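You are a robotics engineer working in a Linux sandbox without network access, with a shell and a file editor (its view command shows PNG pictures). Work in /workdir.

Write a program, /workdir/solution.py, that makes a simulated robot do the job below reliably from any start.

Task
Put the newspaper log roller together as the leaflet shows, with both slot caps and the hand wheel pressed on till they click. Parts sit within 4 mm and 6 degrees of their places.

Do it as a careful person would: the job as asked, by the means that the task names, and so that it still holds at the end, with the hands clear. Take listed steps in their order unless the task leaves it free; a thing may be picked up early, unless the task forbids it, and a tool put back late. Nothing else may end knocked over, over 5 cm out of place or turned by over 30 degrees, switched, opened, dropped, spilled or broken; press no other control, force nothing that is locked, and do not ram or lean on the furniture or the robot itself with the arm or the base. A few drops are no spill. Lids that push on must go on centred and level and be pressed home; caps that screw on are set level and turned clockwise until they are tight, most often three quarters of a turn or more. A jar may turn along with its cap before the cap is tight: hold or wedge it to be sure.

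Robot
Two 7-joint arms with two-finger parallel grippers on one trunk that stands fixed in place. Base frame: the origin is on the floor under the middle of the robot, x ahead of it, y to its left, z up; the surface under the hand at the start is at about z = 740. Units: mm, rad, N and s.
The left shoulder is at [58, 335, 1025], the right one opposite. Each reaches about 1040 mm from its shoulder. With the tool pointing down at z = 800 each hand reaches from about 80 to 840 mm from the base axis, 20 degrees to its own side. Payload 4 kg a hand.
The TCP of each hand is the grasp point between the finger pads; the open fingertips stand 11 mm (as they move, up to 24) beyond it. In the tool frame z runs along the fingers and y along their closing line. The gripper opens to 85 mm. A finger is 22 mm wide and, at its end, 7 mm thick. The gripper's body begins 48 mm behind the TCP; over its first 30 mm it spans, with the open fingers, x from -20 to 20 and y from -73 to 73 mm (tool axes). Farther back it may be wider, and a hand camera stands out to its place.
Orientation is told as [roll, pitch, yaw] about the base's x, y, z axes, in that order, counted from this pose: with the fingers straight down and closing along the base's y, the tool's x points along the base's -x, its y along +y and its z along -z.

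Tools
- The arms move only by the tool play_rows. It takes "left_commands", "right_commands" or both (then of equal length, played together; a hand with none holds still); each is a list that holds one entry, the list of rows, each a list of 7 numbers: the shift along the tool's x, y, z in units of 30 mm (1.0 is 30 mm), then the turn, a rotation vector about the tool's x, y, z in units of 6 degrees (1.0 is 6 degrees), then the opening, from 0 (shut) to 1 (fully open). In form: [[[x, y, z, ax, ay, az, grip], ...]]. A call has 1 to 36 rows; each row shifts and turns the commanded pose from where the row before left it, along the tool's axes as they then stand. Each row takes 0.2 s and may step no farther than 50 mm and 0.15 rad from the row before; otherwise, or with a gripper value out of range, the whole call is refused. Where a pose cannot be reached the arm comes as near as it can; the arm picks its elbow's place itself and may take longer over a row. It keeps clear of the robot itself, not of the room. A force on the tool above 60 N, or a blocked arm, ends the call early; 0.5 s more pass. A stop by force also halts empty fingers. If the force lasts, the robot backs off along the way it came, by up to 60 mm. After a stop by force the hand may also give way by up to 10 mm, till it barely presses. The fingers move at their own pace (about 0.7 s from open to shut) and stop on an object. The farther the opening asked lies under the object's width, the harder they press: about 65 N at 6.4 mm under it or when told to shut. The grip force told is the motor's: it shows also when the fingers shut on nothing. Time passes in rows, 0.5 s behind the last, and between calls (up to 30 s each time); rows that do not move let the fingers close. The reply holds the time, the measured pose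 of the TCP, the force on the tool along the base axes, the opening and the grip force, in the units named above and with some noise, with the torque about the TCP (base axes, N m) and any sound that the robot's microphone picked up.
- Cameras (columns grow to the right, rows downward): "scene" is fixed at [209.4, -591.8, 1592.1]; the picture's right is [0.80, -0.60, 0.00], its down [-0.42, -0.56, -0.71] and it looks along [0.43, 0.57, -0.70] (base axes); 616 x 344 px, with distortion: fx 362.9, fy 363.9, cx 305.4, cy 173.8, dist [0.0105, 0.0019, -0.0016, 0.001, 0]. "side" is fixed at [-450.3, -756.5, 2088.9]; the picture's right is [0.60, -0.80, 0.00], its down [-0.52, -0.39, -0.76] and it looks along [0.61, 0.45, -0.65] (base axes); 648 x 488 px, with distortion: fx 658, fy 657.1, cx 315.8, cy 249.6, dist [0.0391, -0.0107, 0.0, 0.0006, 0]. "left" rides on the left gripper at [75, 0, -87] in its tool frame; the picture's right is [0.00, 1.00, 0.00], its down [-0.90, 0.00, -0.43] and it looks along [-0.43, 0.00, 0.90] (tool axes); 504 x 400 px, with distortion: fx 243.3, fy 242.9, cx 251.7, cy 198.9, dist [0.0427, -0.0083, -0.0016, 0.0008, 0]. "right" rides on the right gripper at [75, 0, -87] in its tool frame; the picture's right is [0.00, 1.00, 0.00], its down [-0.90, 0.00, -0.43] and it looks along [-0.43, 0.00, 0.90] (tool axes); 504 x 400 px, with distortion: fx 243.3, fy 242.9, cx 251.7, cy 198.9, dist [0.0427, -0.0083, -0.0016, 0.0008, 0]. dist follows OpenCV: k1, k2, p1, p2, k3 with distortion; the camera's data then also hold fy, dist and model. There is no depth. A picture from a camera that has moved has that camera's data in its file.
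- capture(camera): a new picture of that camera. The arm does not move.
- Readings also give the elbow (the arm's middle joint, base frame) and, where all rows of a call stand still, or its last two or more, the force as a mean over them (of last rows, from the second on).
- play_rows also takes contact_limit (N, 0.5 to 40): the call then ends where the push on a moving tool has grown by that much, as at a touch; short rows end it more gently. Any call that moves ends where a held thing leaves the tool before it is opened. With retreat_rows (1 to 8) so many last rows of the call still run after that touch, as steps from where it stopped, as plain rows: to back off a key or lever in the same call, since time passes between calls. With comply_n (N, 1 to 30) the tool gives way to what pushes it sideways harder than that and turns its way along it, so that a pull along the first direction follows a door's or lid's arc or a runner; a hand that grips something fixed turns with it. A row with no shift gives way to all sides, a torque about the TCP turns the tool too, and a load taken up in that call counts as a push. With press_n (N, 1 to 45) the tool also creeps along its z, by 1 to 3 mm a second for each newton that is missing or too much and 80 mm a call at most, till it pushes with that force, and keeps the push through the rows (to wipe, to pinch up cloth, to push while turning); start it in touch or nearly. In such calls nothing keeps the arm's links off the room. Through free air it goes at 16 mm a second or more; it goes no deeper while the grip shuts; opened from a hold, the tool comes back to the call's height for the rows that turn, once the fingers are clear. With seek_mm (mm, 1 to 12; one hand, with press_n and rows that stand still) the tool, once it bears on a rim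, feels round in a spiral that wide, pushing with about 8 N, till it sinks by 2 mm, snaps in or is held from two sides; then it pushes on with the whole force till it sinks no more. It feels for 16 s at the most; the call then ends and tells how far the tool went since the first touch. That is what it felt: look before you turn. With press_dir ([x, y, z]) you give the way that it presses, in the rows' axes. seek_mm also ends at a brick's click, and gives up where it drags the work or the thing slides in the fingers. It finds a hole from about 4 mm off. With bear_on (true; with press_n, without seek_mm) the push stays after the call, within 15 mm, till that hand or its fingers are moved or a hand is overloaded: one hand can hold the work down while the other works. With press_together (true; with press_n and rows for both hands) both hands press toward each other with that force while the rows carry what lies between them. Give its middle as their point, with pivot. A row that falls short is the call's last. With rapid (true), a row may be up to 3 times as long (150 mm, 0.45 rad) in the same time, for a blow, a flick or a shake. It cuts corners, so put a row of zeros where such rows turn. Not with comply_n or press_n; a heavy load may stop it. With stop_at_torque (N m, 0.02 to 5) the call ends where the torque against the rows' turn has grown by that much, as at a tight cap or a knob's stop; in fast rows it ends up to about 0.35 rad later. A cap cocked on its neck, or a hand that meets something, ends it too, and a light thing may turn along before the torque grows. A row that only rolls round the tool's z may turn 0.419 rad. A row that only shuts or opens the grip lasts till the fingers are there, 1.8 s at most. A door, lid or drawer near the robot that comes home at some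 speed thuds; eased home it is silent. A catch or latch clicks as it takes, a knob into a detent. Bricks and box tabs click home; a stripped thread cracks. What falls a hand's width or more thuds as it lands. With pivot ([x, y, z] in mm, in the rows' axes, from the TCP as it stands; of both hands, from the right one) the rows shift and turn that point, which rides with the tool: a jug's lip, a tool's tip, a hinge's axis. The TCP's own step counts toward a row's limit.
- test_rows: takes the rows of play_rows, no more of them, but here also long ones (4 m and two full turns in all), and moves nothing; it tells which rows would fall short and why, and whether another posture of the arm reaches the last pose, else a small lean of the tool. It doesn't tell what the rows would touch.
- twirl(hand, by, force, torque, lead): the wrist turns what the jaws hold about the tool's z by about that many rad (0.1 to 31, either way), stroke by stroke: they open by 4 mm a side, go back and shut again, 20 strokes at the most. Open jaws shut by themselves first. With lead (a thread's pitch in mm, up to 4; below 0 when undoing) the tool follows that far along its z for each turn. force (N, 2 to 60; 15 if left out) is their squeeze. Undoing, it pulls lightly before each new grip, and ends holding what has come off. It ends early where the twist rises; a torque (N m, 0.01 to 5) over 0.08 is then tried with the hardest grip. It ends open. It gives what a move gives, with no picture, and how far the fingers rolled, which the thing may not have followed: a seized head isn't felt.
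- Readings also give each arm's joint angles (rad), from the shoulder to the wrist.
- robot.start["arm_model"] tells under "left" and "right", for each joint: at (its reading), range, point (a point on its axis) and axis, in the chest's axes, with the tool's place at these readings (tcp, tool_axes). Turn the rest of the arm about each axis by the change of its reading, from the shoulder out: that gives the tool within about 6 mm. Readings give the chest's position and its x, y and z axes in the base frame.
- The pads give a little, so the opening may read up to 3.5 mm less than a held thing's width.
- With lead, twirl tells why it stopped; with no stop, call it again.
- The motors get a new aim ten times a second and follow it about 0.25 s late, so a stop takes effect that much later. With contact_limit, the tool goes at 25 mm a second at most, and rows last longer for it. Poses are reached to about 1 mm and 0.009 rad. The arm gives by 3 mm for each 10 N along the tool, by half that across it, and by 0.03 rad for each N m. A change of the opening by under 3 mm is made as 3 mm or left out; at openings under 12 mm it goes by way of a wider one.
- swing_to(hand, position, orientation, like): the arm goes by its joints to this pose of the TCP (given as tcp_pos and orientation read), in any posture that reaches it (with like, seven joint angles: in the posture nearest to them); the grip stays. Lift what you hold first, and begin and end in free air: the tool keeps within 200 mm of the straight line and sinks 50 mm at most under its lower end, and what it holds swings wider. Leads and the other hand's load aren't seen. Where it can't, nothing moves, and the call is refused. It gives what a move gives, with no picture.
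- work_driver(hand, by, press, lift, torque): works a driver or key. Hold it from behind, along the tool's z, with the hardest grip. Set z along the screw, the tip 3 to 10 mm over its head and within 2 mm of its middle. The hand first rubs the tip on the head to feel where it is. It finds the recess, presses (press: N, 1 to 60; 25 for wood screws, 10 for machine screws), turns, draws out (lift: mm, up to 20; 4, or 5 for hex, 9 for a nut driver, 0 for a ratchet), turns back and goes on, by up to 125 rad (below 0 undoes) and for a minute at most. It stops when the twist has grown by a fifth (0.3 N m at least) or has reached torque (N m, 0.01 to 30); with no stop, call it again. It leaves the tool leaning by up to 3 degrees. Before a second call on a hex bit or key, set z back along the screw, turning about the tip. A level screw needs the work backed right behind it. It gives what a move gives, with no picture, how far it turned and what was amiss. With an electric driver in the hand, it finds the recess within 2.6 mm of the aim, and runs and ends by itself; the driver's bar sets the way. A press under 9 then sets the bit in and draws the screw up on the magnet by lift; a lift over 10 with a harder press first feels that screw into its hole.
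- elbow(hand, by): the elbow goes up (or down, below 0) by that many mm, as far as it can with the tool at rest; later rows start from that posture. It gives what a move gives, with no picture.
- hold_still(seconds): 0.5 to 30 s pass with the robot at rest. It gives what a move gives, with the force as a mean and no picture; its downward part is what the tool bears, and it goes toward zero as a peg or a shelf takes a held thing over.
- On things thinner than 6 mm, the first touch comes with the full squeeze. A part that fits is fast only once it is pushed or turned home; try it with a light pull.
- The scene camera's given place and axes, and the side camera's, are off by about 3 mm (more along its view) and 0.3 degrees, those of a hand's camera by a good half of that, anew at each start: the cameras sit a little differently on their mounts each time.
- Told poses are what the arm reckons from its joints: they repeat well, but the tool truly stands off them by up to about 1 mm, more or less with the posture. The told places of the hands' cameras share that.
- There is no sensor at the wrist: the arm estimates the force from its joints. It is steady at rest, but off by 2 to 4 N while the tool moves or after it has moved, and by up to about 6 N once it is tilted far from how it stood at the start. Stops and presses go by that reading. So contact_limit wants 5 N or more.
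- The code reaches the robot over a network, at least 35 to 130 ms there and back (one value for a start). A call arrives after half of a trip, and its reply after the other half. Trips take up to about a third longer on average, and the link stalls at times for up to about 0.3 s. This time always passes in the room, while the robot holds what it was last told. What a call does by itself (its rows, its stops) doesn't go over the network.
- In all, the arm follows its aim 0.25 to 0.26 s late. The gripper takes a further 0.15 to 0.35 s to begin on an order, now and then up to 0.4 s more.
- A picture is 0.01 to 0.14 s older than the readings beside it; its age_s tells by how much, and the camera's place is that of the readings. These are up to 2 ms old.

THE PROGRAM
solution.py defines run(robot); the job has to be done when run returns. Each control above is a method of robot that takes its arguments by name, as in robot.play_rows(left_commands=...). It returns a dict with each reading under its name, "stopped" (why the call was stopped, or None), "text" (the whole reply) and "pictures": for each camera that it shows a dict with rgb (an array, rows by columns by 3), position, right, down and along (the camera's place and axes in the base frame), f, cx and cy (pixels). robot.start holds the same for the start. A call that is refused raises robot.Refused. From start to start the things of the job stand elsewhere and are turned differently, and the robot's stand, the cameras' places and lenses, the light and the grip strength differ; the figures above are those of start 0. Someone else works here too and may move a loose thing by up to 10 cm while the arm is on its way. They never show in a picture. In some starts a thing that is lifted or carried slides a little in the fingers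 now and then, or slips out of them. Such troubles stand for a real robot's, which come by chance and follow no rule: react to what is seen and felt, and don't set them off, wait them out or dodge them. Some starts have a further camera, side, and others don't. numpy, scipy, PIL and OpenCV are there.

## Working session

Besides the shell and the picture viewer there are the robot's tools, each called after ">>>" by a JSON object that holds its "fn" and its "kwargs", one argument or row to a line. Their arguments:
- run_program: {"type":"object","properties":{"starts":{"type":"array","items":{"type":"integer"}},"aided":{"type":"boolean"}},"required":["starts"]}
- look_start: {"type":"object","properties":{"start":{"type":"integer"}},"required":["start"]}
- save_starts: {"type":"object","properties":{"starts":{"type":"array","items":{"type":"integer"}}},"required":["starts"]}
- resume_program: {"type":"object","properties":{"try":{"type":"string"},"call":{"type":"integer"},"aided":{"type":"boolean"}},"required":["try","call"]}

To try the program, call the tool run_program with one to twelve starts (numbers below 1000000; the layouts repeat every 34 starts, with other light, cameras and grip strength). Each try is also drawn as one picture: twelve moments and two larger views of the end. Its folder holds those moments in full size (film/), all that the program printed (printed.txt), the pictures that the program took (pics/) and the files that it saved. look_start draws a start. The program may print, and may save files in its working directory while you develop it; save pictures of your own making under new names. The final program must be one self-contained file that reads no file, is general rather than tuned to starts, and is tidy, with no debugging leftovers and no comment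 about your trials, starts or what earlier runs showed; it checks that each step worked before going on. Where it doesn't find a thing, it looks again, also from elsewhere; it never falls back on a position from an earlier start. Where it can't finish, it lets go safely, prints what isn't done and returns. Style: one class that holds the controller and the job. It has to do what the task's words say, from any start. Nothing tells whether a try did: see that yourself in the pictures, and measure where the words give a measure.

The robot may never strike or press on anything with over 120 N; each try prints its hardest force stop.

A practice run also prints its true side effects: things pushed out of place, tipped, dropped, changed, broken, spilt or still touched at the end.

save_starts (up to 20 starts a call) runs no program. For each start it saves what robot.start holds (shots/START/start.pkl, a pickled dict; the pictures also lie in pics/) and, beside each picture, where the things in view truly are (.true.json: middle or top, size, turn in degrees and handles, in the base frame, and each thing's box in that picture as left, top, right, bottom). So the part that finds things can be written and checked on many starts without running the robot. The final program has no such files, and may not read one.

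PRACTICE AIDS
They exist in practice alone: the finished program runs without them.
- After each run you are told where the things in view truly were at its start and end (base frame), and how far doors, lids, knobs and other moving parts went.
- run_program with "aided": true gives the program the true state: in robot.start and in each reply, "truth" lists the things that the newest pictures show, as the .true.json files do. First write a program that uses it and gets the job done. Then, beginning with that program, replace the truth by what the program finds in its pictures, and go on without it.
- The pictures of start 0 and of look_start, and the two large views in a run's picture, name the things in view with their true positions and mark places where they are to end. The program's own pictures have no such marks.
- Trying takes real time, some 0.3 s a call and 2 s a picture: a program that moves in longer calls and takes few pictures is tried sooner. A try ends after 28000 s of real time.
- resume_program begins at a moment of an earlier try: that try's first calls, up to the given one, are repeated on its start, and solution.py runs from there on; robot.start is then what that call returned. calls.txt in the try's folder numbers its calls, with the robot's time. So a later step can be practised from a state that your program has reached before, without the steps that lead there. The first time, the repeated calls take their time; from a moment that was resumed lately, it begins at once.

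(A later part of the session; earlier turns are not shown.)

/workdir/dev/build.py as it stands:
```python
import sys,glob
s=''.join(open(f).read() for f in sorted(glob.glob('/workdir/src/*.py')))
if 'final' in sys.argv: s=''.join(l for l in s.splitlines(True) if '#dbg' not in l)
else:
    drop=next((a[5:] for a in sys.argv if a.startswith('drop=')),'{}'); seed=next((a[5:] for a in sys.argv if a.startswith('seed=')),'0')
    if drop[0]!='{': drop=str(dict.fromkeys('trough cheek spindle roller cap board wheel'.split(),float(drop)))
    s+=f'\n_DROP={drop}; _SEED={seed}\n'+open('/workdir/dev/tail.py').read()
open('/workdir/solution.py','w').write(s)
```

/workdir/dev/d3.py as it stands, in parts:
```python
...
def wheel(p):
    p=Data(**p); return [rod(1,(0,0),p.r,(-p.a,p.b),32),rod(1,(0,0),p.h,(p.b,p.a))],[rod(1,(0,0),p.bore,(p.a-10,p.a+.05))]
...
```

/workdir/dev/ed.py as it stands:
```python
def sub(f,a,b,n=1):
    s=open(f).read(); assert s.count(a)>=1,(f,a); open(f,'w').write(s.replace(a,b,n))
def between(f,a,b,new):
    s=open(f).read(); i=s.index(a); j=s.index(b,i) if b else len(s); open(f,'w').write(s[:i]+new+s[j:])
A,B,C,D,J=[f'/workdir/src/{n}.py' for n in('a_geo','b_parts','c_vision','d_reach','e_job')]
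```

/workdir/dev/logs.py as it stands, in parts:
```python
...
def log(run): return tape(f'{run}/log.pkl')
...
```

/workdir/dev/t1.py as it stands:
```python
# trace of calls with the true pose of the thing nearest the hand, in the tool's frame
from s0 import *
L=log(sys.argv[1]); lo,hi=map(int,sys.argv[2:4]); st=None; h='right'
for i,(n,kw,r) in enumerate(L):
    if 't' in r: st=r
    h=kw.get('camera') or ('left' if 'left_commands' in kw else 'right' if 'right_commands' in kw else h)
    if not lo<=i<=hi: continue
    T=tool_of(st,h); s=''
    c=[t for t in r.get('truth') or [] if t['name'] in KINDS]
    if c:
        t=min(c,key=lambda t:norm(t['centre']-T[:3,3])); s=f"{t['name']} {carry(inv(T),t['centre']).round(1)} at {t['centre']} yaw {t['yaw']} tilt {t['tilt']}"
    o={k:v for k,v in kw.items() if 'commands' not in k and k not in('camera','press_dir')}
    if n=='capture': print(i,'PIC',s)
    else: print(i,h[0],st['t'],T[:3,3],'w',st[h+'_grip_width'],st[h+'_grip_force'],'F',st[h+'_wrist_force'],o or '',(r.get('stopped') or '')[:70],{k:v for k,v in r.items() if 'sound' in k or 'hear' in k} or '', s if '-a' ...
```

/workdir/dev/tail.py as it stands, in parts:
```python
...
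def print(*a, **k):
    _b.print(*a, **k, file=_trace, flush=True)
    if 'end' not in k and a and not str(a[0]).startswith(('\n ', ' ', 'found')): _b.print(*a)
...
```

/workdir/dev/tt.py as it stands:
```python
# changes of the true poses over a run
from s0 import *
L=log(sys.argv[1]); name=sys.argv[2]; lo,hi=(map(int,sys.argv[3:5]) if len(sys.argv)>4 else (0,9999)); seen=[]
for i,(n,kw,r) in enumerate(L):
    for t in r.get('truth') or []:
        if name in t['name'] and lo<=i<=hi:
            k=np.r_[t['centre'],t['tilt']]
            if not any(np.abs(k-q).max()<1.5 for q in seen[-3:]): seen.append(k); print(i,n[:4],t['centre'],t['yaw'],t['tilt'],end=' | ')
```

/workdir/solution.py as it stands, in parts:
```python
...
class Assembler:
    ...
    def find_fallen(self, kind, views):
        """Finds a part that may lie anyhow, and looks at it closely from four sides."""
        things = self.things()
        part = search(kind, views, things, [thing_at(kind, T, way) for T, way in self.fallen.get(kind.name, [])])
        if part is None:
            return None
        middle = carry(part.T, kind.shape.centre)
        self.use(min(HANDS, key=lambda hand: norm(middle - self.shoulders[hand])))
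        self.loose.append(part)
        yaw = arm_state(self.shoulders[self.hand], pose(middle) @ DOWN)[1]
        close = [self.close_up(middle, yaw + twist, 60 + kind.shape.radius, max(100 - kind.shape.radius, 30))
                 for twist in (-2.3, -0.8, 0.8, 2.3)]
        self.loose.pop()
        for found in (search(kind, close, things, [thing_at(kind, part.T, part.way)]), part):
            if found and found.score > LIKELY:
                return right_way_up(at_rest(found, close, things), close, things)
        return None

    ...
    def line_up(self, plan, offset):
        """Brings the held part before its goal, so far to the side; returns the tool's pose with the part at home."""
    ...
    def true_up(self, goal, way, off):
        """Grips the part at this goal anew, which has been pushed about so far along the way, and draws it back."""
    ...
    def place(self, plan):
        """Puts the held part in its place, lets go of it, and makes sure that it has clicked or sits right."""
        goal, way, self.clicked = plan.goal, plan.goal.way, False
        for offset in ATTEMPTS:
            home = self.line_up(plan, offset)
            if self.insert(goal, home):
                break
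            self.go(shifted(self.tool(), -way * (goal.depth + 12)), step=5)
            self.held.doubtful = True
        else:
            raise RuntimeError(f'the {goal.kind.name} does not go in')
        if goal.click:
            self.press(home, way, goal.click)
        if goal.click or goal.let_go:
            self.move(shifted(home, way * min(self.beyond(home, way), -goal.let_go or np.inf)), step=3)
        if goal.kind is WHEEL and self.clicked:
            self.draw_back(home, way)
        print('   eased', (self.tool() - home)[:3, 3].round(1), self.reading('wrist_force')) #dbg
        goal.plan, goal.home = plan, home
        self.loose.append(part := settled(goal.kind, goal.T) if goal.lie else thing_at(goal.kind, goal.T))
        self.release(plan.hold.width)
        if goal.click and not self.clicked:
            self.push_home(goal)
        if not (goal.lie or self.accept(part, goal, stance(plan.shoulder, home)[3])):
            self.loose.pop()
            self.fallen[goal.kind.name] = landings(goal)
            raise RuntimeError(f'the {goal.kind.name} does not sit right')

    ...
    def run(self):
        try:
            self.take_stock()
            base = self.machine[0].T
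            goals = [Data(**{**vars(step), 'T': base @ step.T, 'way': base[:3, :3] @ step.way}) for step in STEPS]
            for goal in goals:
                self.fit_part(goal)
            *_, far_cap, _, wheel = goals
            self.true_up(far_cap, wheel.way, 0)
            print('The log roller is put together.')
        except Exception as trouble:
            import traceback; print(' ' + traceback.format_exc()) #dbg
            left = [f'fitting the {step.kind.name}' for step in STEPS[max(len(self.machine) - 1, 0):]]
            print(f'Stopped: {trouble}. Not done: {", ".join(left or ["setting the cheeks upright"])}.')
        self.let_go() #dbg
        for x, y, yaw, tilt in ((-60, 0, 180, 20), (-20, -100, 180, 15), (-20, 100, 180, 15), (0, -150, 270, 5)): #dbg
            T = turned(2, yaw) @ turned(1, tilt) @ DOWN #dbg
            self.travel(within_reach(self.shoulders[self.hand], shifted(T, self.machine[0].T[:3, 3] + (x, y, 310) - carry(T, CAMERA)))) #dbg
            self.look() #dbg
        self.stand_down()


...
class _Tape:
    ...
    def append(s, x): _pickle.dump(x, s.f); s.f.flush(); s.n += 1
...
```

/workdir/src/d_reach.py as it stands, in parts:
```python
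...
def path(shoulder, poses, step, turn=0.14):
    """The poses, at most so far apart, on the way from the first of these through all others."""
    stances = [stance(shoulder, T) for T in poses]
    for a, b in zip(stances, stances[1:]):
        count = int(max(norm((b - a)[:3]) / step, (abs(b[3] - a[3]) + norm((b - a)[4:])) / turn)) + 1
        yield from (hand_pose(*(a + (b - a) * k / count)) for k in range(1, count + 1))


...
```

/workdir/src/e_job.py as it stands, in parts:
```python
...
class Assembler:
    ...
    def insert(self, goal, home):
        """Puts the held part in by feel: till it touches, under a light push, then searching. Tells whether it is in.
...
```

```bash
cd /workdir && python3 dev/tt.py runs/034_start138 "slot cap" | tr '|' '\n' | tail -22; python3 dev/tt.py runs/034_start138 "pressure roller" | tr '|' '\n'| tail -12; python3 dev/tt.py runs/034_start138 "winding spindle" | tr '|' '\n'| tail -12; python3 dev/t1.py runs/034_start138 424 438 | cut -c1-200
```

```text
 146 play [640.0, -212.0, 878.0] -90.0 3 
 146 play [518.0, 313.0, 748.0] -165.0 0 
 151 play [641.0, -211.0, 876.0] -90.0 1 
 152 play [643.0, -211.0, 877.0] -90.0 2 
 166 play [518.0, 314.0, 773.0] -165.0 0 
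 167 play [639.0, 14.0, 919.0] -90.0 0 
 168 capt [640.0, -212.0, 876.0] -90.0 0 
 169 play [642.0, 13.0, 896.0] -90.0 0 
 172 play [642.0, 13.0, 886.0] -90.0 1 
 174 play [639.0, 10.0, 878.0] -90.0 3 
 175 play [640.0, -213.0, 876.0] -90.0 1 
 179 play [640.0, 8.0, 877.0] -90.0 3 
 181 play [642.0, 12.0, 877.0] -90.0 1 
 182 play [640.0, 12.0, 876.0] -90.0 0 
 183 play [640.0, -212.0, 876.0] -90.0 0 
 428 play [640.0, -210.0, 876.0] -90.0 1 
 428 play [640.0, 16.0, 876.0] -90.0 2 
 432 play [640.0, 18.0, 876.0] -90.0 3 
 434 play [640.0, -212.0, 876.0] -90.0 0 
 435 play [640.0, -214.0, 876.0] -90.0 1 
 435 play [640.0, 12.0, 876.0] -90.0 0 
 0 star [655.0, -352.0, 764.0] -85.0 90 
 116 play [655.0, -352.0, 788.0] -85.0 90 
 117 play [641.0, -101.0, 925.0] 0.0 90 
 119 play [640.0, -99.0, 900.0] 0.0 90 
 122 play [640.0, -100.0, 846.0] 0.0 90 
 174 play [640.0, -102.0, 846.0] 0.0 90 
 429 play [641.0, -98.0, 847.0] 0.0 90 
 0 star [663.0, -295.0, 759.0] -85.0 90 
 95 play [663.0, -295.0, 784.0] -85.0 90 
 96 play [641.0, -112.0, 920.0] -180.0 90 
 98 play [639.0, -113.0, 895.0] 180.0 90 
 101 play [640.0, -112.0, 820.0] 180.0 90 
 179 play [640.0, -114.0, 820.0] 180.0 90 
 428 play [640.0, -110.0, 820.0] -180.0 90 
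 424 PIC hand wheel [ 6.8 -0.3 10.3] at [641.0, -272.0, 845.0] yaw -1.0 tilt 90
425 r 880.6 [ 639.8 -278.9  829.8] w 52.4 40.9 F [-0.4, -0.4, -1.1]    
426 PIC hand wheel [6.9 0.2 9.8] at [640.0, -272.0, 820.0] yaw 0.0 tilt 90
427 r 881.7 [ 639.9 -279.   830.3] w 52.4 40.5 F [-0.3, -0.4, -1.0]    
428 r 884.8 [ 640.6 -255.6  829.8] w 52.4 40.4 F [-0.5, -1.5, -0.7] {'contact_limit': 8} stopped in row 11 (right hand): the force on the tool changed by as mu  
429 r 886.0 [ 640.7 -255.2  829.6] w 52.4 40.0 F [0.0, -6.5, -0.3]    
430 r 887.2 [ 640.9 -254.8  829.5] w 52.4 40.9 F [-1.3, -10.8, 0.5]    
431 r 888.5 [ 640.9 -254.4  829.5] w 52.4 40.6 F [-1.5, -15.5, 1.2]    
432 r 889.7 [ 640.9 -253.8  829.7] w 52.4 40.6 F [-1.4, -18.5, 1.5]    
433 r 890.9 [ 640.6 -253.1  830. ] w 52.4 40.5 F [-3.1, -22.5, 1.5]   {'heard': 'snap'} 
434 r 892.8 [ 640.8 -253.8  829.3] w 52.4 40.4 F [-1.0, -3.2, -1.2]    
435 r 893.9 [ 641.1 -255.9  829.6] w 52.4 40.6 F [-0.6, 0.4, -0.4]    
436 r 894.9 [ 641.2 -256.4  829.7] w 52.4 40.6 F [0.4, 1.9, -0.6]    
437 r 895.8 [ 640.9 -258.4  829.8] w 52.4 40.2 F [1.9, 1.7, -1.0]    
438 r 897.2 [ 641.1 -259.2  829.7] w 58.0 0.0 F [0.2, -0.7, -1.5]    
```

```bash
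cd /workdir && cat dev/ev.py; cat > /tmp/q.py <<'E'
import sys,glob,re; sys.path.insert(0,'dev')
from logs import *
for r in sorted(glob.glob('runs/029*')+glob.glob('runs/03[1234]*')):
    try: L=log(r)
    except Exception as e: continue
    T={}
    for n,kw,x in L[-12:]:
        for t in x.get('truth') or []:
            T[(t['name'],round(t['centre'][1]/100) if t['name'] in('slot cap','side cheek') else 0)]=t
    caps=sorted([t for t in T.values() if t['name']=='slot cap'],key=lambda t:t['centre'][1])
    if len(caps)<2: continue
    y0=round((caps[0]['centre'][1]+caps[-1]['centre'][1])/100)*50
    g=lambda n,o:[round(t['centre'][1]-y0-o,1) for t in T.values() if t['name']==n]
    print(r[5:],'R',caps[0]['centre'][1]-y0+112,'L',caps[-1]['centre'][1]-y0-112,'roller',g('pressure roller',0),'spindle',g('winding spindle',-14),'wheel',g('hand wheel',-151))
E
python3 /tmp/q.py
```

```text
# end state of aided runs: error of each part from its place
import sys,glob,pickle,numpy as np,re; sys.path.insert(0,'dev'); from logs import tape
PL=[('water trough',(0,0,32)),('side cheek',(0,-112,78)),('side cheek',(0,112,78)),('winding spindle',(0,-14,80)),('pressure roller',(0,0,107)),('slot cap',(0,-112,136)),('slot cap',(0,112,136)),('feed board',(-60,0,69)),('hand wheel',(0,-151,80))]
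for r in sorted((r for a in sys.argv[1:] for r in glob.glob(f'runs/{a}*')),key=lambda r:(r[:8],int(r.split('start')[1]))):
    try: L=tape(r+'/log.pkl'); S=tape(r+'/snap.pkl')
    except Exception as e: print(r,e); continue
    p=S[-1]['machine'][0]['T'][:3,3]; b=np.array([round((p[0]-640)/50)*50+640,round(p[1]/50)*50,740.])
    tr=[t for s in S[-4:] for t in L[s['call']][2].get('truth') or []]
    out=[]; worst=0
    for n,pl in PL:
        c=[t for t in tr if t['name']==n]
        if not c: out.append(n[-5:]+' ?'); continue
        t=min(c,key=lambda t:np.linalg.norm(t['centre']-b-pl)); e=t['centre']-b-pl; worst=max(worst,np.linalg.norm(e))
        if np.linalg.norm(e)>1.1 or t['tilt']>2 and n not in('winding spindle','pressure roller','hand wheel'): out.append(f"{n.split()[1]} {e.astype(int).tolist()}"+(f" t{t['tilt']}" if t['tilt']>1 else ''))
    T=open(r+'/trace.txt').read(); t=[x[2]['t'] for x in L if 't' in x[2]][-1]
    print(r[5:],f't={t:.0f} worst={worst:.1f}',*out,'| seeks',T.count('sought'),'pushes',T.count('pushed'),'troubles',T.count('TROUBLE'),'STOPPED' if 'Stopped' in T else '')
029_start102 R 0.0 L 0.0 roller [0.0] spindle [1.0] wheel [1.0]
029_start103 R 0.0 L 1.0 roller [2.0] spindle [0.0] wheel [-236.0]
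029_start104 R 0.0 L 0.0 roller [0.0] spindle [0.0] wheel [0.0]
029_start105 R 0.0 L 0.0 roller [0.0] spindle [1.0] wheel [1.0]
029_start106 R 0.0 L 1.0 roller [0.0] spindle [1.0] wheel [1.0]
029_start107 R 0.0 L 1.0 roller [0.0] spindle [1.0] wheel [1.0]
029_start108 R 0.0 L 0.0 roller [-1.0] spindle [0.0] wheel [0.0]
029_start109 R -1.0 L 0.0 roller [-2.0] spindle [0.0] wheel [0.0]
031_start111 R 0.0 L 1.0 roller [1.0] spindle [1.0] wheel [1.0]
031_start112 R 0.0 L 0.0 roller [0.0] spindle [0.0] wheel [0.0]
031_start113 R 0.0 L 0.0 roller [1.0] spindle [1.0] wheel [1.0]
031_start114 R 0.0 L 1.0 roller [0.0] spindle [0.0] wheel [0.0]
031_start115 R -1.0 L 0.0 roller [0.0] spindle [1.0] wheel [1.0]
032_start103 R 0.0 L 1.0 roller [-1.0] spindle [0.0] wheel [0.0]
032_start116 R 0.0 L 0.0 roller [-1.0] spindle [0.0] wheel [0.0]
032_start117 R 0.0 L 0.0 roller [-1.0] spindle [0.0] wheel [0.0]
032_start118 R 0.0 L 1.0 roller [0.0] spindle [0.0] wheel [0.0]
032_start119 R 0.0 L 0.0 roller [0.0] spindle [0.0] wheel [0.0]
032_start120 R 0.0 L 0.0 roller [0.0] spindle [0.0] wheel [0.0]
032_start121 R 0.0 L 0.0 roller [-1.0] spindle [0.0] wheel [0.0]
032_start122 R 0.0 L 0.0 roller [-1.0] spindle [0.0] wheel [0.0]
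033_start123 R 0.0 L 1.0 roller [0.0] spindle [1.0] wheel [1.0]
033_start124 R 0.0 L 1.0 roller [0.0] spindle [0.0] wheel [0.0]
033_start125 R 0.0 L 0.0 roller [1.0] spindle [1.0] wheel [1.0]
033_start126 R 0.0 L 0.0 roller [0.0] spindle [0.0] wheel [0.0]
033_start127 R 0.0 L 0.0 roller [-1.0] spindle [0.0] wheel [0.0]
033_start128 R 0.0 L 0.0 roller [1.0] spindle [2.0] wheel [2.0]
033_start129 R 0.0 L 0.0 roller [0.0] spindle [1.0] wheel [1.0]
033_start130 R -1.0 L 0.0 roller [-2.0] spindle [0.0] wheel [0.0]
033_start131 R 0.0 L 1.0 roller [0.0] spindle [0.0] wheel [0.0]
033_start132 R 0.0 L 0.0 roller [-1.0] spindle [0.0] wheel [0.0]
034_start133 R 0.0 L 1.0 roller [-1.0] spindle [1.0] wheel [1.0]
034_start134 R 0.0 L 1.0 roller [0.0] spindle [0.0] wheel [0.0]
034_start135 R 0.0 L 1.0 roller [2.0] spindle [2.0] wheel [2.0]
034_start136 R 0.0 L 1.0 roller [1.0] spindle [1.0] wheel [1.0]
034_start137 R 0.0 L 0.0 roller [1.0] spindle [1.0] wheel [1.0]
034_start138 R -3.0 L 0.0 roller [-3.0] spindle [0.0] wheel [0.0]
034_start139 R 0.0 L 0.0 roller [0.0] spindle [1.0] wheel [1.0]
034_start140 R 0.0 L 0.0 roller [0.0] spindle [0.0] wheel [0.0]
```

```bash
cd /workdir && cat > /tmp/e.py <<'E'
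import sys; sys.path.insert(0,'dev')
from ed import *
sub(J,'''            *_, far_cap, _, wheel = goals
            self.true_up(far_cap, wheel.way, 0)
''','''            *_, right_cap, left_cap, _, wheel = goals
            for cap in (right_cap, left_cap):
                self.true_up(cap, wheel.way, 0)
''')
sub(J,'''            home = self.line_up(plan, offset)
            if self.insert(goal, home):
''','''            home = self.line_up(plan, offset)
            goal.plan, goal.home = plan, home
            if self.insert(goal, home):
''')
sub(J,'''        goal.plan, goal.home = plan, home
        self.loose.append(part''','''        self.loose.append(part''')
E
python3 /tmp/e.py; python3 dev/build.py; grep -n "_DROP =" solution.py; sed -n 1,12p runs/034_start133/trace.txt | cut -c1-400; python3 dev/tt.py runs/034_start133 "side cheek" | tr '|' '\n' | head; grep -n -B3 -A8 "does not sit" runs/034_start137/trace.txt | cut -c1-300
```

```text
found [('rough', [605.0, 173.0, 754.0], 0, 0.8), ('cheek', [698.0, 388.0, 808.0], 0, 0.88), ('cheek', [714.0, 334.0, 808.0], 0, 0.48), ('wheel', [594.0, -427.0, 772.0], 0, 0.79), ('oller', [559.0, -274.0, 764.0], 0, 0.7), ('indle', [586.0, -225.0, 759.0], 0, 0.69), ('board', [445.0, 448.0, 746.0], 0, 0.88), ('t cap', [814.0, 406.0, 748.0], 0, 0.88), ('t cap', [574.0, -41.0, 748.0], 0, 0.78)]

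  43 water trough right 2.9 55 81 [ 0. -2. 15.] [ 0.    0.21 -0.98] skew 0 
   seen 0.9 0.9 [1.  0.8]   seen 0.89 0.89 [0.1 0.1]
   load [ 0.1 -0.7 -1.1] [ 0.1 -0.2 -0.1] 0.92 drift [-1.4 -0.2  0.3]
   load [ 0.2 -0.5 -0.3] [-0.   0.3  0.3] 0.95 drift [-1.  -0.3  0.4]
   load [ 0.2 -0.9 -0.5] [-0.   0.1  0.3] 0.93 drift [-1.1 -0.3  0.6]
   load [ 0.1 -0.6 -0.6] [0.  0.3 0.3] 0.94 drift [-1.1 -0.2  0.7]
   inserted True [0.  0.1 1.4] [1.0, 0.5, 0.2] None
   eased [0.  0.1 1.4] [1.0, 0.5, 0.2]
   sits [1.  0.7] [-0.2 -0.4  0.8] 0.94 1.0

0 star [697.0, 387.0, 808.0] -73.0 0 
 0 star [712.0, 337.0, 808.0] -73.0 0 
 94 play [712.0, 338.0, 832.0] -73.0 0 
 95 play [692.0, -162.0, 870.0] -90.0 2 
 96 capt [697.0, 387.0, 808.0] -73.0 0 
 96 capt [692.0, -161.0, 868.0] -90.0 2 
 97 play [691.0, -161.0, 845.0] -90.0 0 
 100 play [690.0, -161.0, 818.0] -90.0 0 
 101 play [697.0, 387.0, 808.0] -73.0 0 
 114 play [697.0, 387.0, 833.0] -73.0 0 
23-   inserted False [ -0.1  -0.  -10.9] [-1.5, 0.4, 1.9] None
24-   eased [ -0.1  -0.  -10.9] [-1.5, 0.4, 1.9]
25-   sits [0.3 0.9] [-0.1 -0.2 -0.2] 0.15 0.95
26:the side cheek does not sit right; looking again
27- TROUBLE 273.9 None None 85.3 121
28-found [('cheek', [740.0, 420.0, 808.0], 0, 0.86), ('wheel', [655.0, -387.0, 772.0], 0, 0.87), ('oller', [536.0, -286.0, 764.0], 0, 0.81), ('indle', [537.0, -228.0, 759.0], 0, 0.48), ('board', [804.0, 249.0, 746.0], 0, 0.97), ('t cap', [504.0, 329.0, 748.0], 0, 0.93), ('t cap', [482.0, 205.0, 748.
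29-
30-  361 side cheek right 8.2 40 66 [ 0. -8. 52.] [ 0.    0.59 -0.81] skew 0 
31-   seen 0.87 0.68 [0.2 0.3]   seen 0.86 0.82 [0.2 0.7]
32-   load [-0.3 -1.1  1.1] [ 0.2 -0.3  0.1] 0.83 drift [-0.2  0.  -0.5]
33-   load [ 0.2 -1.   1.2] [ 0.2 -0.6  0.2] 0.86 drift [-0.2  0.  -0.2]
34-   inserted True [-0.1  0.3 17.4] [-0.8, 0.9, 1.9] None
```

>>> {"fn": "run_program", "kwargs": {
  "starts": [141,142,143,144,145,146,147,148,149,150],
  "aided": true
}}

```text
start 141: the program ran to its end; ended at 482 s after 261 calls; force stops 0; side effects: none; picture: runs/035_start141/film.png
truly, at the start (base frame, mm): side cheek middle [666.0, 366.0, 808.0], turned -118.0 degrees; side cheek middle [642.0, 320.0, 808.0], turned -118.0 degrees; water trough middle [824.0, 113.0, 754.0], turned 95.0 degrees; feed board middle [543.0, 519.0, 746.0], turned -74.0 degrees; winding spindle middle [683.0, -166.0, 759.0], turned -104.0 degrees; pressure roller middle [656.0, -217.0, 764.0], turned -104.0 degrees; slot cap middle [775.0, 278.0, 748.0], turned 91.0 degrees; slot cap middle [482.0, 156.0, 748.0], turned -40.0 degrees; hand wheel middle [619.0, -325.0, 772.0], turned -24.0 degrees; cheek holder middle [654.0, 343.0, 753.0], turned -118.0 degrees; shaft rest middle [663.0, -190.0, 752.0], turned -104.0 degrees; wheel rest middle [616.0, -332.0, 749.0], turned -114.0 degrees
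truly, at the end (base frame, mm): side cheek middle [690.0, 162.0, 818.0], turned -90.0 degrees; side cheek middle [690.0, -62.0, 818.0], turned -90.0 degrees; water trough middle [690.0, 50.0, 772.0], turned 90.0 degrees; feed board middle [630.0, 50.0, 809.0], turned 90.0 degrees; winding spindle middle [690.0, 36.0, 820.0], turned 180.0 degrees; pressure roller middle [690.0, 50.0, 847.0], turned 0.0 degrees; slot cap middle [690.0, 162.0, 876.0], turned 90.0 degrees; slot cap middle [690.0, -62.0, 876.0], turned -90.0 degrees; hand wheel middle [690.0, -101.0, 820.0], turned 0.0 degrees
The log roller is put together.
cpu 53.9 calls 262 pictures 59 MB 244

start 142: the program ran to its end; ended at 473 s after 263 calls; force stops 0; side effects: none; picture: runs/035_start142/film.png
truly, at the start (base frame, mm): side cheek middle [609.0, 444.0, 808.0], turned -88.0 degrees; side cheek middle [611.0, 392.0, 808.0], turned -88.0 degrees; water trough middle [682.0, 227.0, 754.0], turned 6.0 degrees; feed board middle [667.0, 300.0, 746.0], turned 0.0 degrees; winding spindle middle [606.0, -215.0, 759.0], turned -96.0 degrees; pressure roller middle [587.0, -270.0, 764.0], turned -96.0 degrees; slot cap middle [499.0, 256.0, 748.0], turned 9.0 degrees; slot cap middle [388.0, 382.0, 748.0], turned 122.0 degrees; hand wheel middle [678.0, -374.0, 772.0], turned 8.0 degrees; shaft rest middle [590.0, -242.0, 752.0], turned -96.0 degrees
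truly, at the end (base frame, mm): side cheek middle [640.0, 112.0, 818.0], turned -90.0 degrees; side cheek middle [640.0, -112.0, 818.0], turned -90.0 degrees; water trough middle [640.0, 0.0, 772.0], turned -90.0 degrees; feed board middle [580.0, 0.0, 809.0], turned -90.0 degrees; winding spindle middle [640.0, -14.0, 820.0], turned 180.0 degrees; pressure roller middle [639.0, 0.0, 846.0], turned 0.0 degrees; slot cap middle [640.0, -112.0, 876.0], turned -90.0 degrees; slot cap middle [640.0, 112.0, 876.0], turned 90.0 degrees; hand wheel middle [639.0, -151.0, 820.0], turned 0.0 degrees; cheek holder middle [610.0, 418.0, 753.0], turned -88.0 degrees
The log roller is put together.
cpu 53.3 calls 264 pictures 58 MB 243

start 143: the program ran to its end; ended at 472 s after 264 calls; force stops 0; side effects: none; picture: runs/035_start143/film.png
truly, at the start (base frame, mm): side cheek middle [769.0, 529.0, 808.0], turned -102.0 degrees; side cheek middle [759.0, 478.0, 808.0], turned -102.0 degrees; water trough middle [553.0, 284.0, 754.0], turned -175.0 degrees; feed board middle [656.0, 392.0, 746.0], turned -6.0 degrees; winding spindle middle [549.0, -113.0, 759.0], turned -81.0 degrees; pressure roller middle [545.0, -170.0, 764.0], turned -81.0 degrees; slot cap middle [603.0, 487.0, 748.0], turned -134.0 degrees; slot cap middle [626.0, 608.0, 748.0], turned 111.0 degrees; hand wheel middle [529.0, -305.0, 772.0], turned 28.0 degrees; shaft rest middle [541.0, -143.0, 752.0], turned -81.0 degrees; cheek holder middle [764.0, 504.0, 753.0], turned -102.0 degrees; wheel rest middle [533.0, -311.0, 749.0], turned -62.0 degrees
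truly, at the end (base frame, mm): side cheek middle [640.0, 212.0, 818.0], turned -90.0 degrees; side cheek middle [640.0, -12.0, 818.0], turned -90.0 degrees; water trough middle [641.0, 101.0, 772.0], turned 90.0 degrees; feed board middle [580.0, 100.0, 809.0], turned -90.0 degrees; winding spindle middle [640.0, 88.0, 820.0], turned -180.0 degrees; pressure roller middle [640.0, 100.0, 846.0], turned -180.0 degrees; slot cap middle [640.0, -12.0, 876.0], turned -90.0 degrees; slot cap middle [640.0, 212.0, 876.0], turned 90.0 degrees; hand wheel middle [640.0, -49.0, 820.0], turned 0.0 degrees; wheel rest middle [533.0, -311.0, 749.0], turned -62.0 degrees
The log roller is put together.
cpu 50.3 calls 265 pictures 57 MB 243

start 144: the program ran to its end; ended at 476 s after 270 calls; force stops 0; side effects: none; picture: runs/035_start144/film.png
truly, at the start (base frame, mm): side cheek middle [646.0, 525.0, 808.0], turned -86.0 degrees; side cheek middle [649.0, 473.0, 808.0], turned -86.0 degrees; water trough middle [458.0, 280.0, 754.0], turned -150.0 degrees; feed board middle [631.0, 389.0, 746.0], turned 0.0 degrees; winding spindle middle [656.0, -104.0, 759.0], turned -82.0 degrees; pressure roller middle [651.0, -162.0, 764.0], turned -82.0 degrees; slot cap middle [771.0, 318.0, 748.0], turned 19.0 degrees; slot cap middle [532.0, 530.0, 748.0], turned 81.0 degrees; hand wheel middle [551.0, -282.0, 772.0], turned -9.0 degrees; shaft rest middle [647.0, -134.0, 752.0], turned -82.0 degrees; wheel rest middle [550.0, -289.0, 749.0], turned -99.0 degrees
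truly, at the end (base frame, mm): side cheek middle [640.0, 212.0, 818.0], turned -90.0 degrees; side cheek middle [640.0, -12.0, 818.0], turned -90.0 degrees; water trough middle [641.0, 100.0, 772.0], turned 90.0 degrees; feed board middle [580.0, 100.0, 809.0], turned -90.0 degrees; winding spindle middle [640.0, 86.0, 820.0], turned 180.0 degrees; pressure roller middle [639.0, 99.0, 846.0], turned 0.0 degrees; slot cap middle [640.0, -12.0, 876.0], turned 90.0 degrees; slot cap middle [640.0, 213.0, 876.0], turned 90.0 degrees; hand wheel middle [640.0, -51.0, 820.0], turned 0.0 degrees; cheek holder middle [647.0, 499.0, 753.0], turned -86.0 degrees
The log roller is put together.
cpu 52.8 calls 271 pictures 61 MB 244

start 145: the program ran to its end; ended at 705 s after 370 calls; force stops 0; side effects: none; picture: runs/035_start145/film.png
truly, at the start (base frame, mm): side cheek middle [691.0, 362.0, 808.0], turned -84.0 degrees; side cheek middle [696.0, 310.0, 808.0], turned -84.0 degrees; water trough middle [454.0, -69.0, 754.0], turned 70.0 degrees; feed board middle [355.0, 114.0, 746.0], turned 94.0 degrees; winding spindle middle [546.0, -327.0, 759.0], turned -96.0 degrees; pressure roller middle [528.0, -381.0, 764.0], turned -96.0 degrees; slot cap middle [465.0, 347.0, 748.0], turned 14.0 degrees; slot cap middle [697.0, 241.0, 748.0], turned -19.0 degrees; hand wheel middle [735.0, -419.0, 772.0], turned -4.0 degrees; shaft rest middle [531.0, -353.0, 752.0], turned -96.0 degrees
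truly, at the end (base frame, mm): side cheek middle [640.0, 12.0, 818.0], turned -90.0 degrees; side cheek middle [640.0, -212.0, 818.0], turned -90.0 degrees; water trough middle [640.0, -100.0, 772.0], turned 90.0 degrees; feed board middle [580.0, -99.0, 809.0], turned 90.0 degrees; winding spindle middle [640.0, -114.0, 820.0], turned 180.0 degrees; pressure roller middle [639.0, -100.0, 846.0], turned 0.0 degrees; slot cap middle [640.0, -212.0, 876.0], turned -90.0 degrees; slot cap middle [640.0, 13.0, 876.0], turned -90.0 degrees; hand wheel middle [639.0, -251.0, 820.0], turned 0.0 degrees; shaft rest middle [531.0, -354.0, 752.0], turned -96.0 degrees
the water trough has left the fingers; looking again
the hand wheel has left the fingers; looking again
The log roller is put together.
cpu 65.6 calls 371 pictures 93 MB 279

start 146: the program ran to its end; ended at 536 s after 298 calls; force stops 0; side effects: none; picture: runs/035_start146/film.png
truly, at the start (base frame, mm): side cheek middle [734.0, 444.0, 808.0], turned -76.0 degrees; side cheek middle [746.0, 394.0, 808.0], turned -76.0 degrees; water trough middle [499.0, 172.0, 754.0], turned -169.0 degrees; feed board middle [508.0, 431.0, 746.0], turned 11.0 degrees; winding spindle middle [709.0, -217.0, 759.0], turned -96.0 degrees; pressure roller middle [690.0, -272.0, 764.0], turned -96.0 degrees; slot cap middle [518.0, -82.0, 748.0], turned -113.0 degrees; slot cap middle [504.0, 264.0, 748.0], turned 90.0 degrees; hand wheel middle [738.0, -397.0, 772.0], turned 30.0 degrees; shaft rest middle [693.0, -244.0, 752.0], turned -96.0 degrees; cheek holder middle [740.0, 419.0, 753.0], turned -76.0 degrees
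truly, at the end (base frame, mm): side cheek middle [690.0, 112.0, 818.0], turned -90.0 degrees; side cheek middle [690.0, -112.0, 818.0], turned -90.0 degrees; water trough middle [691.0, 1.0, 772.0], turned 90.0 degrees; feed board middle [630.0, 1.0, 809.0], turned -90.0 degrees; winding spindle middle [690.0, -13.0, 820.0], turned 180.0 degrees; pressure roller middle [689.0, 1.0, 846.0], turned 0.0 degrees; slot cap middle [690.0, -112.0, 876.0], turned -90.0 degrees; slot cap middle [690.0, 113.0, 876.0], turned 90.0 degrees; hand wheel middle [689.0, -150.0, 820.0], turned 0.0 degrees
the slot cap is no longer where it was; looking again
The log roller is put together.
cpu 56.6 calls 299 pictures 73 MB 243

start 147: the program ran to its end; ended at 480 s after 261 calls; force stops 0; side effects: none; picture: runs/035_start147/film.png
truly, at the start (base frame, mm): side cheek middle [723.0, 485.0, 808.0], turned -68.0 degrees; side cheek middle [742.0, 437.0, 808.0], turned -68.0 degrees; water trough middle [598.0, 263.0, 754.0], turned 14.0 degrees; feed board middle [656.0, 348.0, 746.0], turned -2.0 degrees; winding spindle middle [597.0, -147.0, 759.0], turned -95.0 degrees; pressure roller middle [579.0, -201.0, 764.0], turned -95.0 degrees; slot cap middle [435.0, 52.0, 748.0], turned 176.0 degrees; slot cap middle [621.0, 469.0, 748.0], turned -44.0 degrees; hand wheel middle [694.0, -287.0, 772.0], turned 23.0 degrees; shaft rest middle [582.0, -173.0, 752.0], turned -95.0 degrees
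truly, at the end (base frame, mm): side cheek middle [640.0, 162.0, 818.0], turned -90.0 degrees; side cheek middle [640.0, -62.0, 818.0], turned -90.0 degrees; water trough middle [640.0, 50.0, 772.0], turned -90.0 degrees; feed board middle [580.0, 50.0, 809.0], turned -90.0 degrees; winding spindle middle [640.0, 37.0, 820.0], turned 180.0 degrees; pressure roller middle [639.0, 49.0, 847.0], turned 0.0 degrees; slot cap middle [640.0, -62.0, 876.0], turned 90.0 degrees; slot cap middle [640.0, 162.0, 876.0], turned -90.0 degrees; hand wheel middle [640.0, -100.0, 820.0], turned 0.0 degrees
The log roller is put together.
cpu 57.0 calls 262 pictures 58 MB 244

start 148: the program ran to its end; ended at 485 s after 260 calls; force stops 0; side effects: none; picture: runs/035_start148/film.png
truly, at the start (base frame, mm): side cheek middle [734.0, 427.0, 808.0], turned -108.0 degrees; side cheek middle [719.0, 378.0, 808.0], turned -108.0 degrees; water trough middle [759.0, 104.0, 754.0], turned -94.0 degrees; feed board middle [581.0, 430.0, 746.0], turned -112.0 degrees; winding spindle middle [589.0, -219.0, 759.0], turned -84.0 degrees; pressure roller middle [582.0, -276.0, 764.0], turned -84.0 degrees; slot cap middle [665.0, 256.0, 748.0], turned -160.0 degrees; slot cap middle [434.0, 351.0, 748.0], turned 153.0 degrees; hand wheel middle [674.0, -386.0, 772.0], turned 28.0 degrees; shaft rest middle [579.0, -248.0, 752.0], turned -84.0 degrees; cheek holder middle [727.0, 403.0, 753.0], turned -108.0 degrees
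truly, at the end (base frame, mm): side cheek middle [640.0, 112.0, 818.0], turned -90.0 degrees; side cheek middle [640.0, -112.0, 818.0], turned -90.0 degrees; water trough middle [640.0, 0.0, 772.0], turned -90.0 degrees; feed board middle [580.0, 0.0, 809.0], turned 90.0 degrees; winding spindle middle [640.0, -14.0, 820.0], turned 180.0 degrees; pressure roller middle [640.0, 0.0, 846.0], turned 0.0 degrees; slot cap middle [640.0, -112.0, 876.0], turned -90.0 degrees; slot cap middle [640.0, 112.0, 876.0], turned 90.0 degrees; hand wheel middle [640.0, -151.0, 820.0], turned 0.0 degrees
The log roller is put together.
cpu 56.1 calls 261 pictures 57 MB 253

start 149: the program ran to its end; ended at 723 s after 404 calls; force stops 0; side effects: none; picture: runs/035_start149/film.png
truly, at the start (base frame, mm): side cheek middle [703.0, 381.0, 808.0], turned -82.0 degrees; side cheek middle [710.0, 330.0, 808.0], turned -82.0 degrees; water trough middle [686.0, 192.0, 754.0], turned -14.0 degrees; feed board middle [810.0, 360.0, 746.0], turned -81.0 degrees; winding spindle middle [647.0, -260.0, 759.0], turned -104.0 degrees; pressure roller middle [621.0, -311.0, 764.0], turned -104.0 degrees; slot cap middle [541.0, 63.0, 748.0], turned 36.0 degrees; slot cap middle [548.0, 349.0, 748.0], turned 112.0 degrees; hand wheel middle [630.0, -445.0, 772.0], turned 1.0 degrees; shaft rest middle [628.0, -284.0, 752.0], turned -104.0 degrees; wheel rest middle [630.0, -452.0, 749.0], turned -89.0 degrees
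truly, at the end (base frame, mm): side cheek middle [690.0, 62.0, 818.0], turned -90.0 degrees; side cheek middle [690.0, -162.0, 818.0], turned -90.0 degrees; water trough middle [690.0, -50.0, 772.0], turned -90.0 degrees; feed board middle [630.0, -50.0, 809.0], turned -90.0 degrees; winding spindle middle [690.0, -63.0, 820.0], turned 180.0 degrees; pressure roller middle [689.0, -50.0, 846.0], turned 0.0 degrees; slot cap middle [690.0, -162.0, 876.0], turned -90.0 degrees; slot cap middle [690.0, 62.0, 876.0], turned 90.0 degrees; hand wheel middle [689.0, -200.0, 820.0], turned 0.0 degrees; wheel rest middle [630.0, -452.0, 749.0], turned -89.0 degrees
the slot cap has left the fingers; looking again
the feed board has left the fingers; looking again
the feed board is no longer where it was; looking again
The log roller is put together.
cpu 52.7 calls 405 pictures 107 MB 253

start 150: the program ran to its end; ended at 603 s after 312 calls; force stops 0; side effects: none; picture: runs/035_start150/film.png
truly, at the start (base frame, mm): side cheek middle [811.0, 423.0, 808.0], turned -84.0 degrees; side cheek middle [816.0, 372.0, 808.0], turned -84.0 degrees; water trough middle [575.0, 223.0, 754.0], turned 179.0 degrees; feed board middle [510.0, 507.0, 746.0], turned -8.0 degrees; winding spindle middle [615.0, -220.0, 759.0], turned -102.0 degrees; pressure roller middle [591.0, -272.0, 764.0], turned -102.0 degrees; slot cap middle [758.0, 160.0, 748.0], turned 142.0 degrees; slot cap middle [616.0, 351.0, 748.0], turned 11.0 degrees; hand wheel middle [617.0, -416.0, 772.0], turned -10.0 degrees; shaft rest middle [597.0, -244.0, 752.0], turned -102.0 degrees; wheel rest middle [616.0, -423.0, 749.0], turned -100.0 degrees
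truly, at the end (base frame, mm): side cheek middle [640.0, 112.0, 818.0], turned -90.0 degrees; side cheek middle [640.0, -112.0, 818.0], turned -90.0 degrees; water trough middle [640.0, 0.0, 772.0], turned 90.0 degrees; feed board middle [580.0, 0.0, 809.0], turned -90.0 degrees; winding spindle middle [640.0, -13.0, 820.0], turned 180.0 degrees; pressure roller middle [640.0, 0.0, 846.0], turned 0.0 degrees; slot cap middle [640.0, -112.0, 876.0], turned 90.0 degrees; slot cap middle [640.0, 112.0, 876.0], turned 90.0 degrees; hand wheel middle [640.0, -150.0, 820.0], turned 0.0 degrees; wheel rest middle [616.0, -423.0, 749.0], turned -100.0 degrees
the pressure roller has left the fingers; looking again
The log roller is put together.
cpu 70.4 calls 313 pictures 76 MB 276
```

```bash
cd /workdir && ls runs | tail -11 && python3 dev/ev.py 035 && diff <(cat src/*.py | wc -l) <(echo 0) | head -2; cp -r src /tmp/src_v10; sed -n 12,32p runs/034_start133/trace.txt | cut -c1-330; echo; sed -n 10,48p runs/034_start137/trace.txt | cut -c1-260
```

```text
034_start140
035_start141
035_start142
035_start143
035_start144
035_start145
035_start146
035_start147
035_start148
035_start149
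035_start150
035_start141 t=482 worst=0.0 | seeks 0 pushes 0 troubles 0 
035_start142 t=472 worst=1.4 roller [-1, 0, -1] t90 | seeks 0 pushes 3 troubles 0 
035_start143 t=472 worst=2.0 trough [1, 1, 0] spindle [0, 2, 0] t90 wheel [0, 2, 0] t90 | seeks 1 pushes 3 troubles 0 
035_start144 t=476 worst=1.7 roller [-1, -1, -1] t90 | seeks 1 pushes 2 troubles 0 
035_start145 t=704 worst=1.4 roller [-1, 0, -1] t90 | seeks 1 pushes 2 troubles 2 
035_start146 t=536 worst=1.7 trough [1, 1, 0] roller [-1, 1, -1] t90 wheel [-1, 1, 0] t90 | seeks 0 pushes 2 troubles 1 
035_start147 t=480 worst=1.4 roller [-1, -1, 0] t90 | seeks 0 pushes 1 troubles 0 
035_start148 t=485 worst=1.0 | seeks 1 pushes 1 troubles 0 
035_start149 t=723 worst=1.4 roller [-1, 0, -1] t90 wheel [-1, 1, 0] t90 | seeks 0 pushes 1 troubles 3 
035_start150 t=603 worst=1.0 | seeks 0 pushes 1 troubles 1 
1c1
< 1682

  115 side cheek left 7.4 12 38 [ 4.  0. 54.] [-0.41  0.   -0.91] skew 0 
the side cheek is no longer where it was; looking again
 TROUBLE 129.8 None None 37.7 56
found [('cheek', [698.0, 387.0, 808.0], 0, 0.91), ('cheek', [713.0, 335.0, 808.0], 0, 0.61), ('wheel', [594.0, -427.0, 772.0], 0, 0.89), ('oller', [558.0, -274.0, 764.0], 0, 0.78), ('indle', [586.0, -226.0, 759.0], 0, 0.75), ('board', [445.0, 447.0, 746.0], 0, 0.91), ('t cap', [814.0, 405.0, 748.0], 0, 0.92), ('t cap', [573.0, -

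  182 side cheek left 7.4 12 38 [ 4.  0. 54.] [-0.41  0.   -0.91] skew 0 
   seen 0.94 0.94 [ 2.5 10.5]
  191 side cheek left 7.4 12 38 [ 4.  0. 54.] [-0.41  0.   -0.91] skew 0 
   seen 0.95 0.95 [0.3 0.3]   seen 0.89 0.85 [0.4 0.2]
   load [-0.6 -0.6  0.7] [ 0.3 -0.  -0.1] 0.69 drift [-1.2 -0.2 -0.3]
   load [-0.8 -0.2 -0. ] [ 0.2 -0.1  0.1] 0.66 drift [-1.1 -0.6 -0.1]
   inserted True [-0.1 -0.1 -0.2] [-1.4, -1.5, 0.0] None
   eased [-0.1 -0.1 -0.2] [-1.4, -1.5, 0.0]
   sits [0.2 0.5] [0.  0.  0.2] 0.9 0.93

  220 side cheek left 3.4 12 38 [ 1.  0. 55.] [-0.1   0.   -0.99] skew 0 
   seen 0.91 0.91 [0.3 0.1]   seen 0.94 0.97 [0.3 0.2]
   load [-0.2 -0.1 -0.9] [ 0.  -0.2 -0. ] 0.9 drift [-0.9 -1.2 -0.5]
   load [-0.4 -0.1 -0.2] [ 0.  -0.2 -0. ] 0.87 drift [-0.7 -0.8 -0.4]
   inserted True [-0.1 -0.1 18.3] [-0.2, -0.2, -0.9] None

   eased [ 1.4 -0.9  0.7] [-1.3, 11.4, 6.7]
   sits [0.7 0.1] [ 0.3 -0.7 -0.2] 0.88 0.99

  130 side cheek left 5.6 12 38 [ 2.  0. 55.] [-0.21  0.   -0.98] skew 0 
   seen 0.95 0.95 [0.4 0.4]   seen 0.97 1.0 [0.2 0.2]the side cheek has left the fingers; looking again
 TROUBLE 153.2 stopped in row 7 (left hand): the held thing left the tool; the commanded pose is now the measured one None 0.0 59
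found [('cheek', [740.0, 420.0, 808.0], 0, 0.91), ('wheel', [655.0, -387.0, 772.0], 0, 0.84), ('oller', [536.0, -286.0, 764.0], 0, 0.71), ('indle', [538.0, -230.0, 759.0], 0, 0.58), ('board', [805.0, 248.0, 746.0], 0, 0.94), ('t cap', [504.0, 328.0, 748.0], 0,

  227 side cheek right 32.1 40 66 [  0. -20.  55.] [ 0.    0.81 -0.59] skew 20 
   seen 0.99 0.99 [1.8 0.3]   seen 0.94 0.89 [0.2 0. ]
   load [1.2 0.3 0.9] [-0.1  0.  -0.1] 0.19 drift [ 0.7 -0.7 -1.2]
   load [-0.1 -0.1  1.6] [ 0.1 -0.1 -0. ] 0.24 drift [ 1.7 -0.8 -1.5]
   load [-0.7  0.2  2.2] [-0.1 -0.1 -0. ] 0.24 drift [ 1.2 -0.5 -1.4]
   inserted False [ -0.1  -0.  -10.9] [-1.5, 0.4, 1.9] None
   eased [ -0.1  -0.  -10.9] [-1.5, 0.4, 1.9]
   sits [0.3 0.9] [-0.1 -0.2 -0.2] 0.15 0.95
the side cheek does not sit right; looking again
 TROUBLE 273.9 None None 85.3 121
found [('cheek', [740.0, 420.0, 808.0], 0, 0.86), ('wheel', [655.0, -387.0, 772.0], 0, 0.87), ('oller', [536.0, -286.0, 764.0], 0, 0.81), ('indle', [537.0, -228.0, 759.0], 0, 0.48), ('board', [804.0, 249.0, 746.0], 0, 0.97), ('t cap', [504.0, 329.0, 748.0], 0,

  361 side cheek right 8.2 40 66 [ 0. -8. 52.] [ 0.    0.59 -0.81] skew 0 
   seen 0.87 0.68 [0.2 0.3]   seen 0.86 0.82 [0.2 0.7]
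   load [-0.3 -1.1  1.1] [ 0.2 -0.3  0.1] 0.83 drift [-0.2  0.  -0.5]
   load [ 0.2 -1.   1.2] [ 0.2 -0.6  0.2] 0.86 drift [-0.2  0.  -0.2]
   inserted True [-0.1  0.3 17.4] [-0.8, 0.9, 1.9] None
   pushed [-0.1  0.3 17.4] [-3.4, -0.3, 9.5] None 

   load [-0.4 -0.8  1.5] [ 0.  -0.6  0. ] 0.87 drift [ 0.1  0.2 -0.4]
   load [-0.8 -0.8  1.4] [ 0.3 -0.8  0.1] 0.91 drift [ 0.2  0.2 -0.5]
   inserted True [ 0.8 -0.3 17. ] [-2.2, 0.1, 0.8] None
   pushed [ 0.5 -0.3 16.9] [-5.2, -1.1, 8.4] None 

   load [-0.1 -0.9  1.4] [ 0.2 -0.9  0.1] 0.8 drift [-0.2 -0.  -0.3]
   load [-0.2 -0.8  1. ] [ 0.1 -1.9  0.1] 0.74 drift [ 0.2 -0.4 -0.5]
   inserted True [ 0.4  0.5 19.7] [-1.5, -0.3, 1.8] None
   pushed [ 0.4  0.3 19.7] [-2.9, -0.9, 7.8] None 

   load [-2.4 -0.8  4.6] [ 0.3 -0.5  0. ] 0.69 drift [ 0.9 -0.6  0.2]
   load [-0.2 -0.7  1.5] [ 0.2 -0.8  0.1] 0.89 drift [ 0.8 -0.1  0.5]
```

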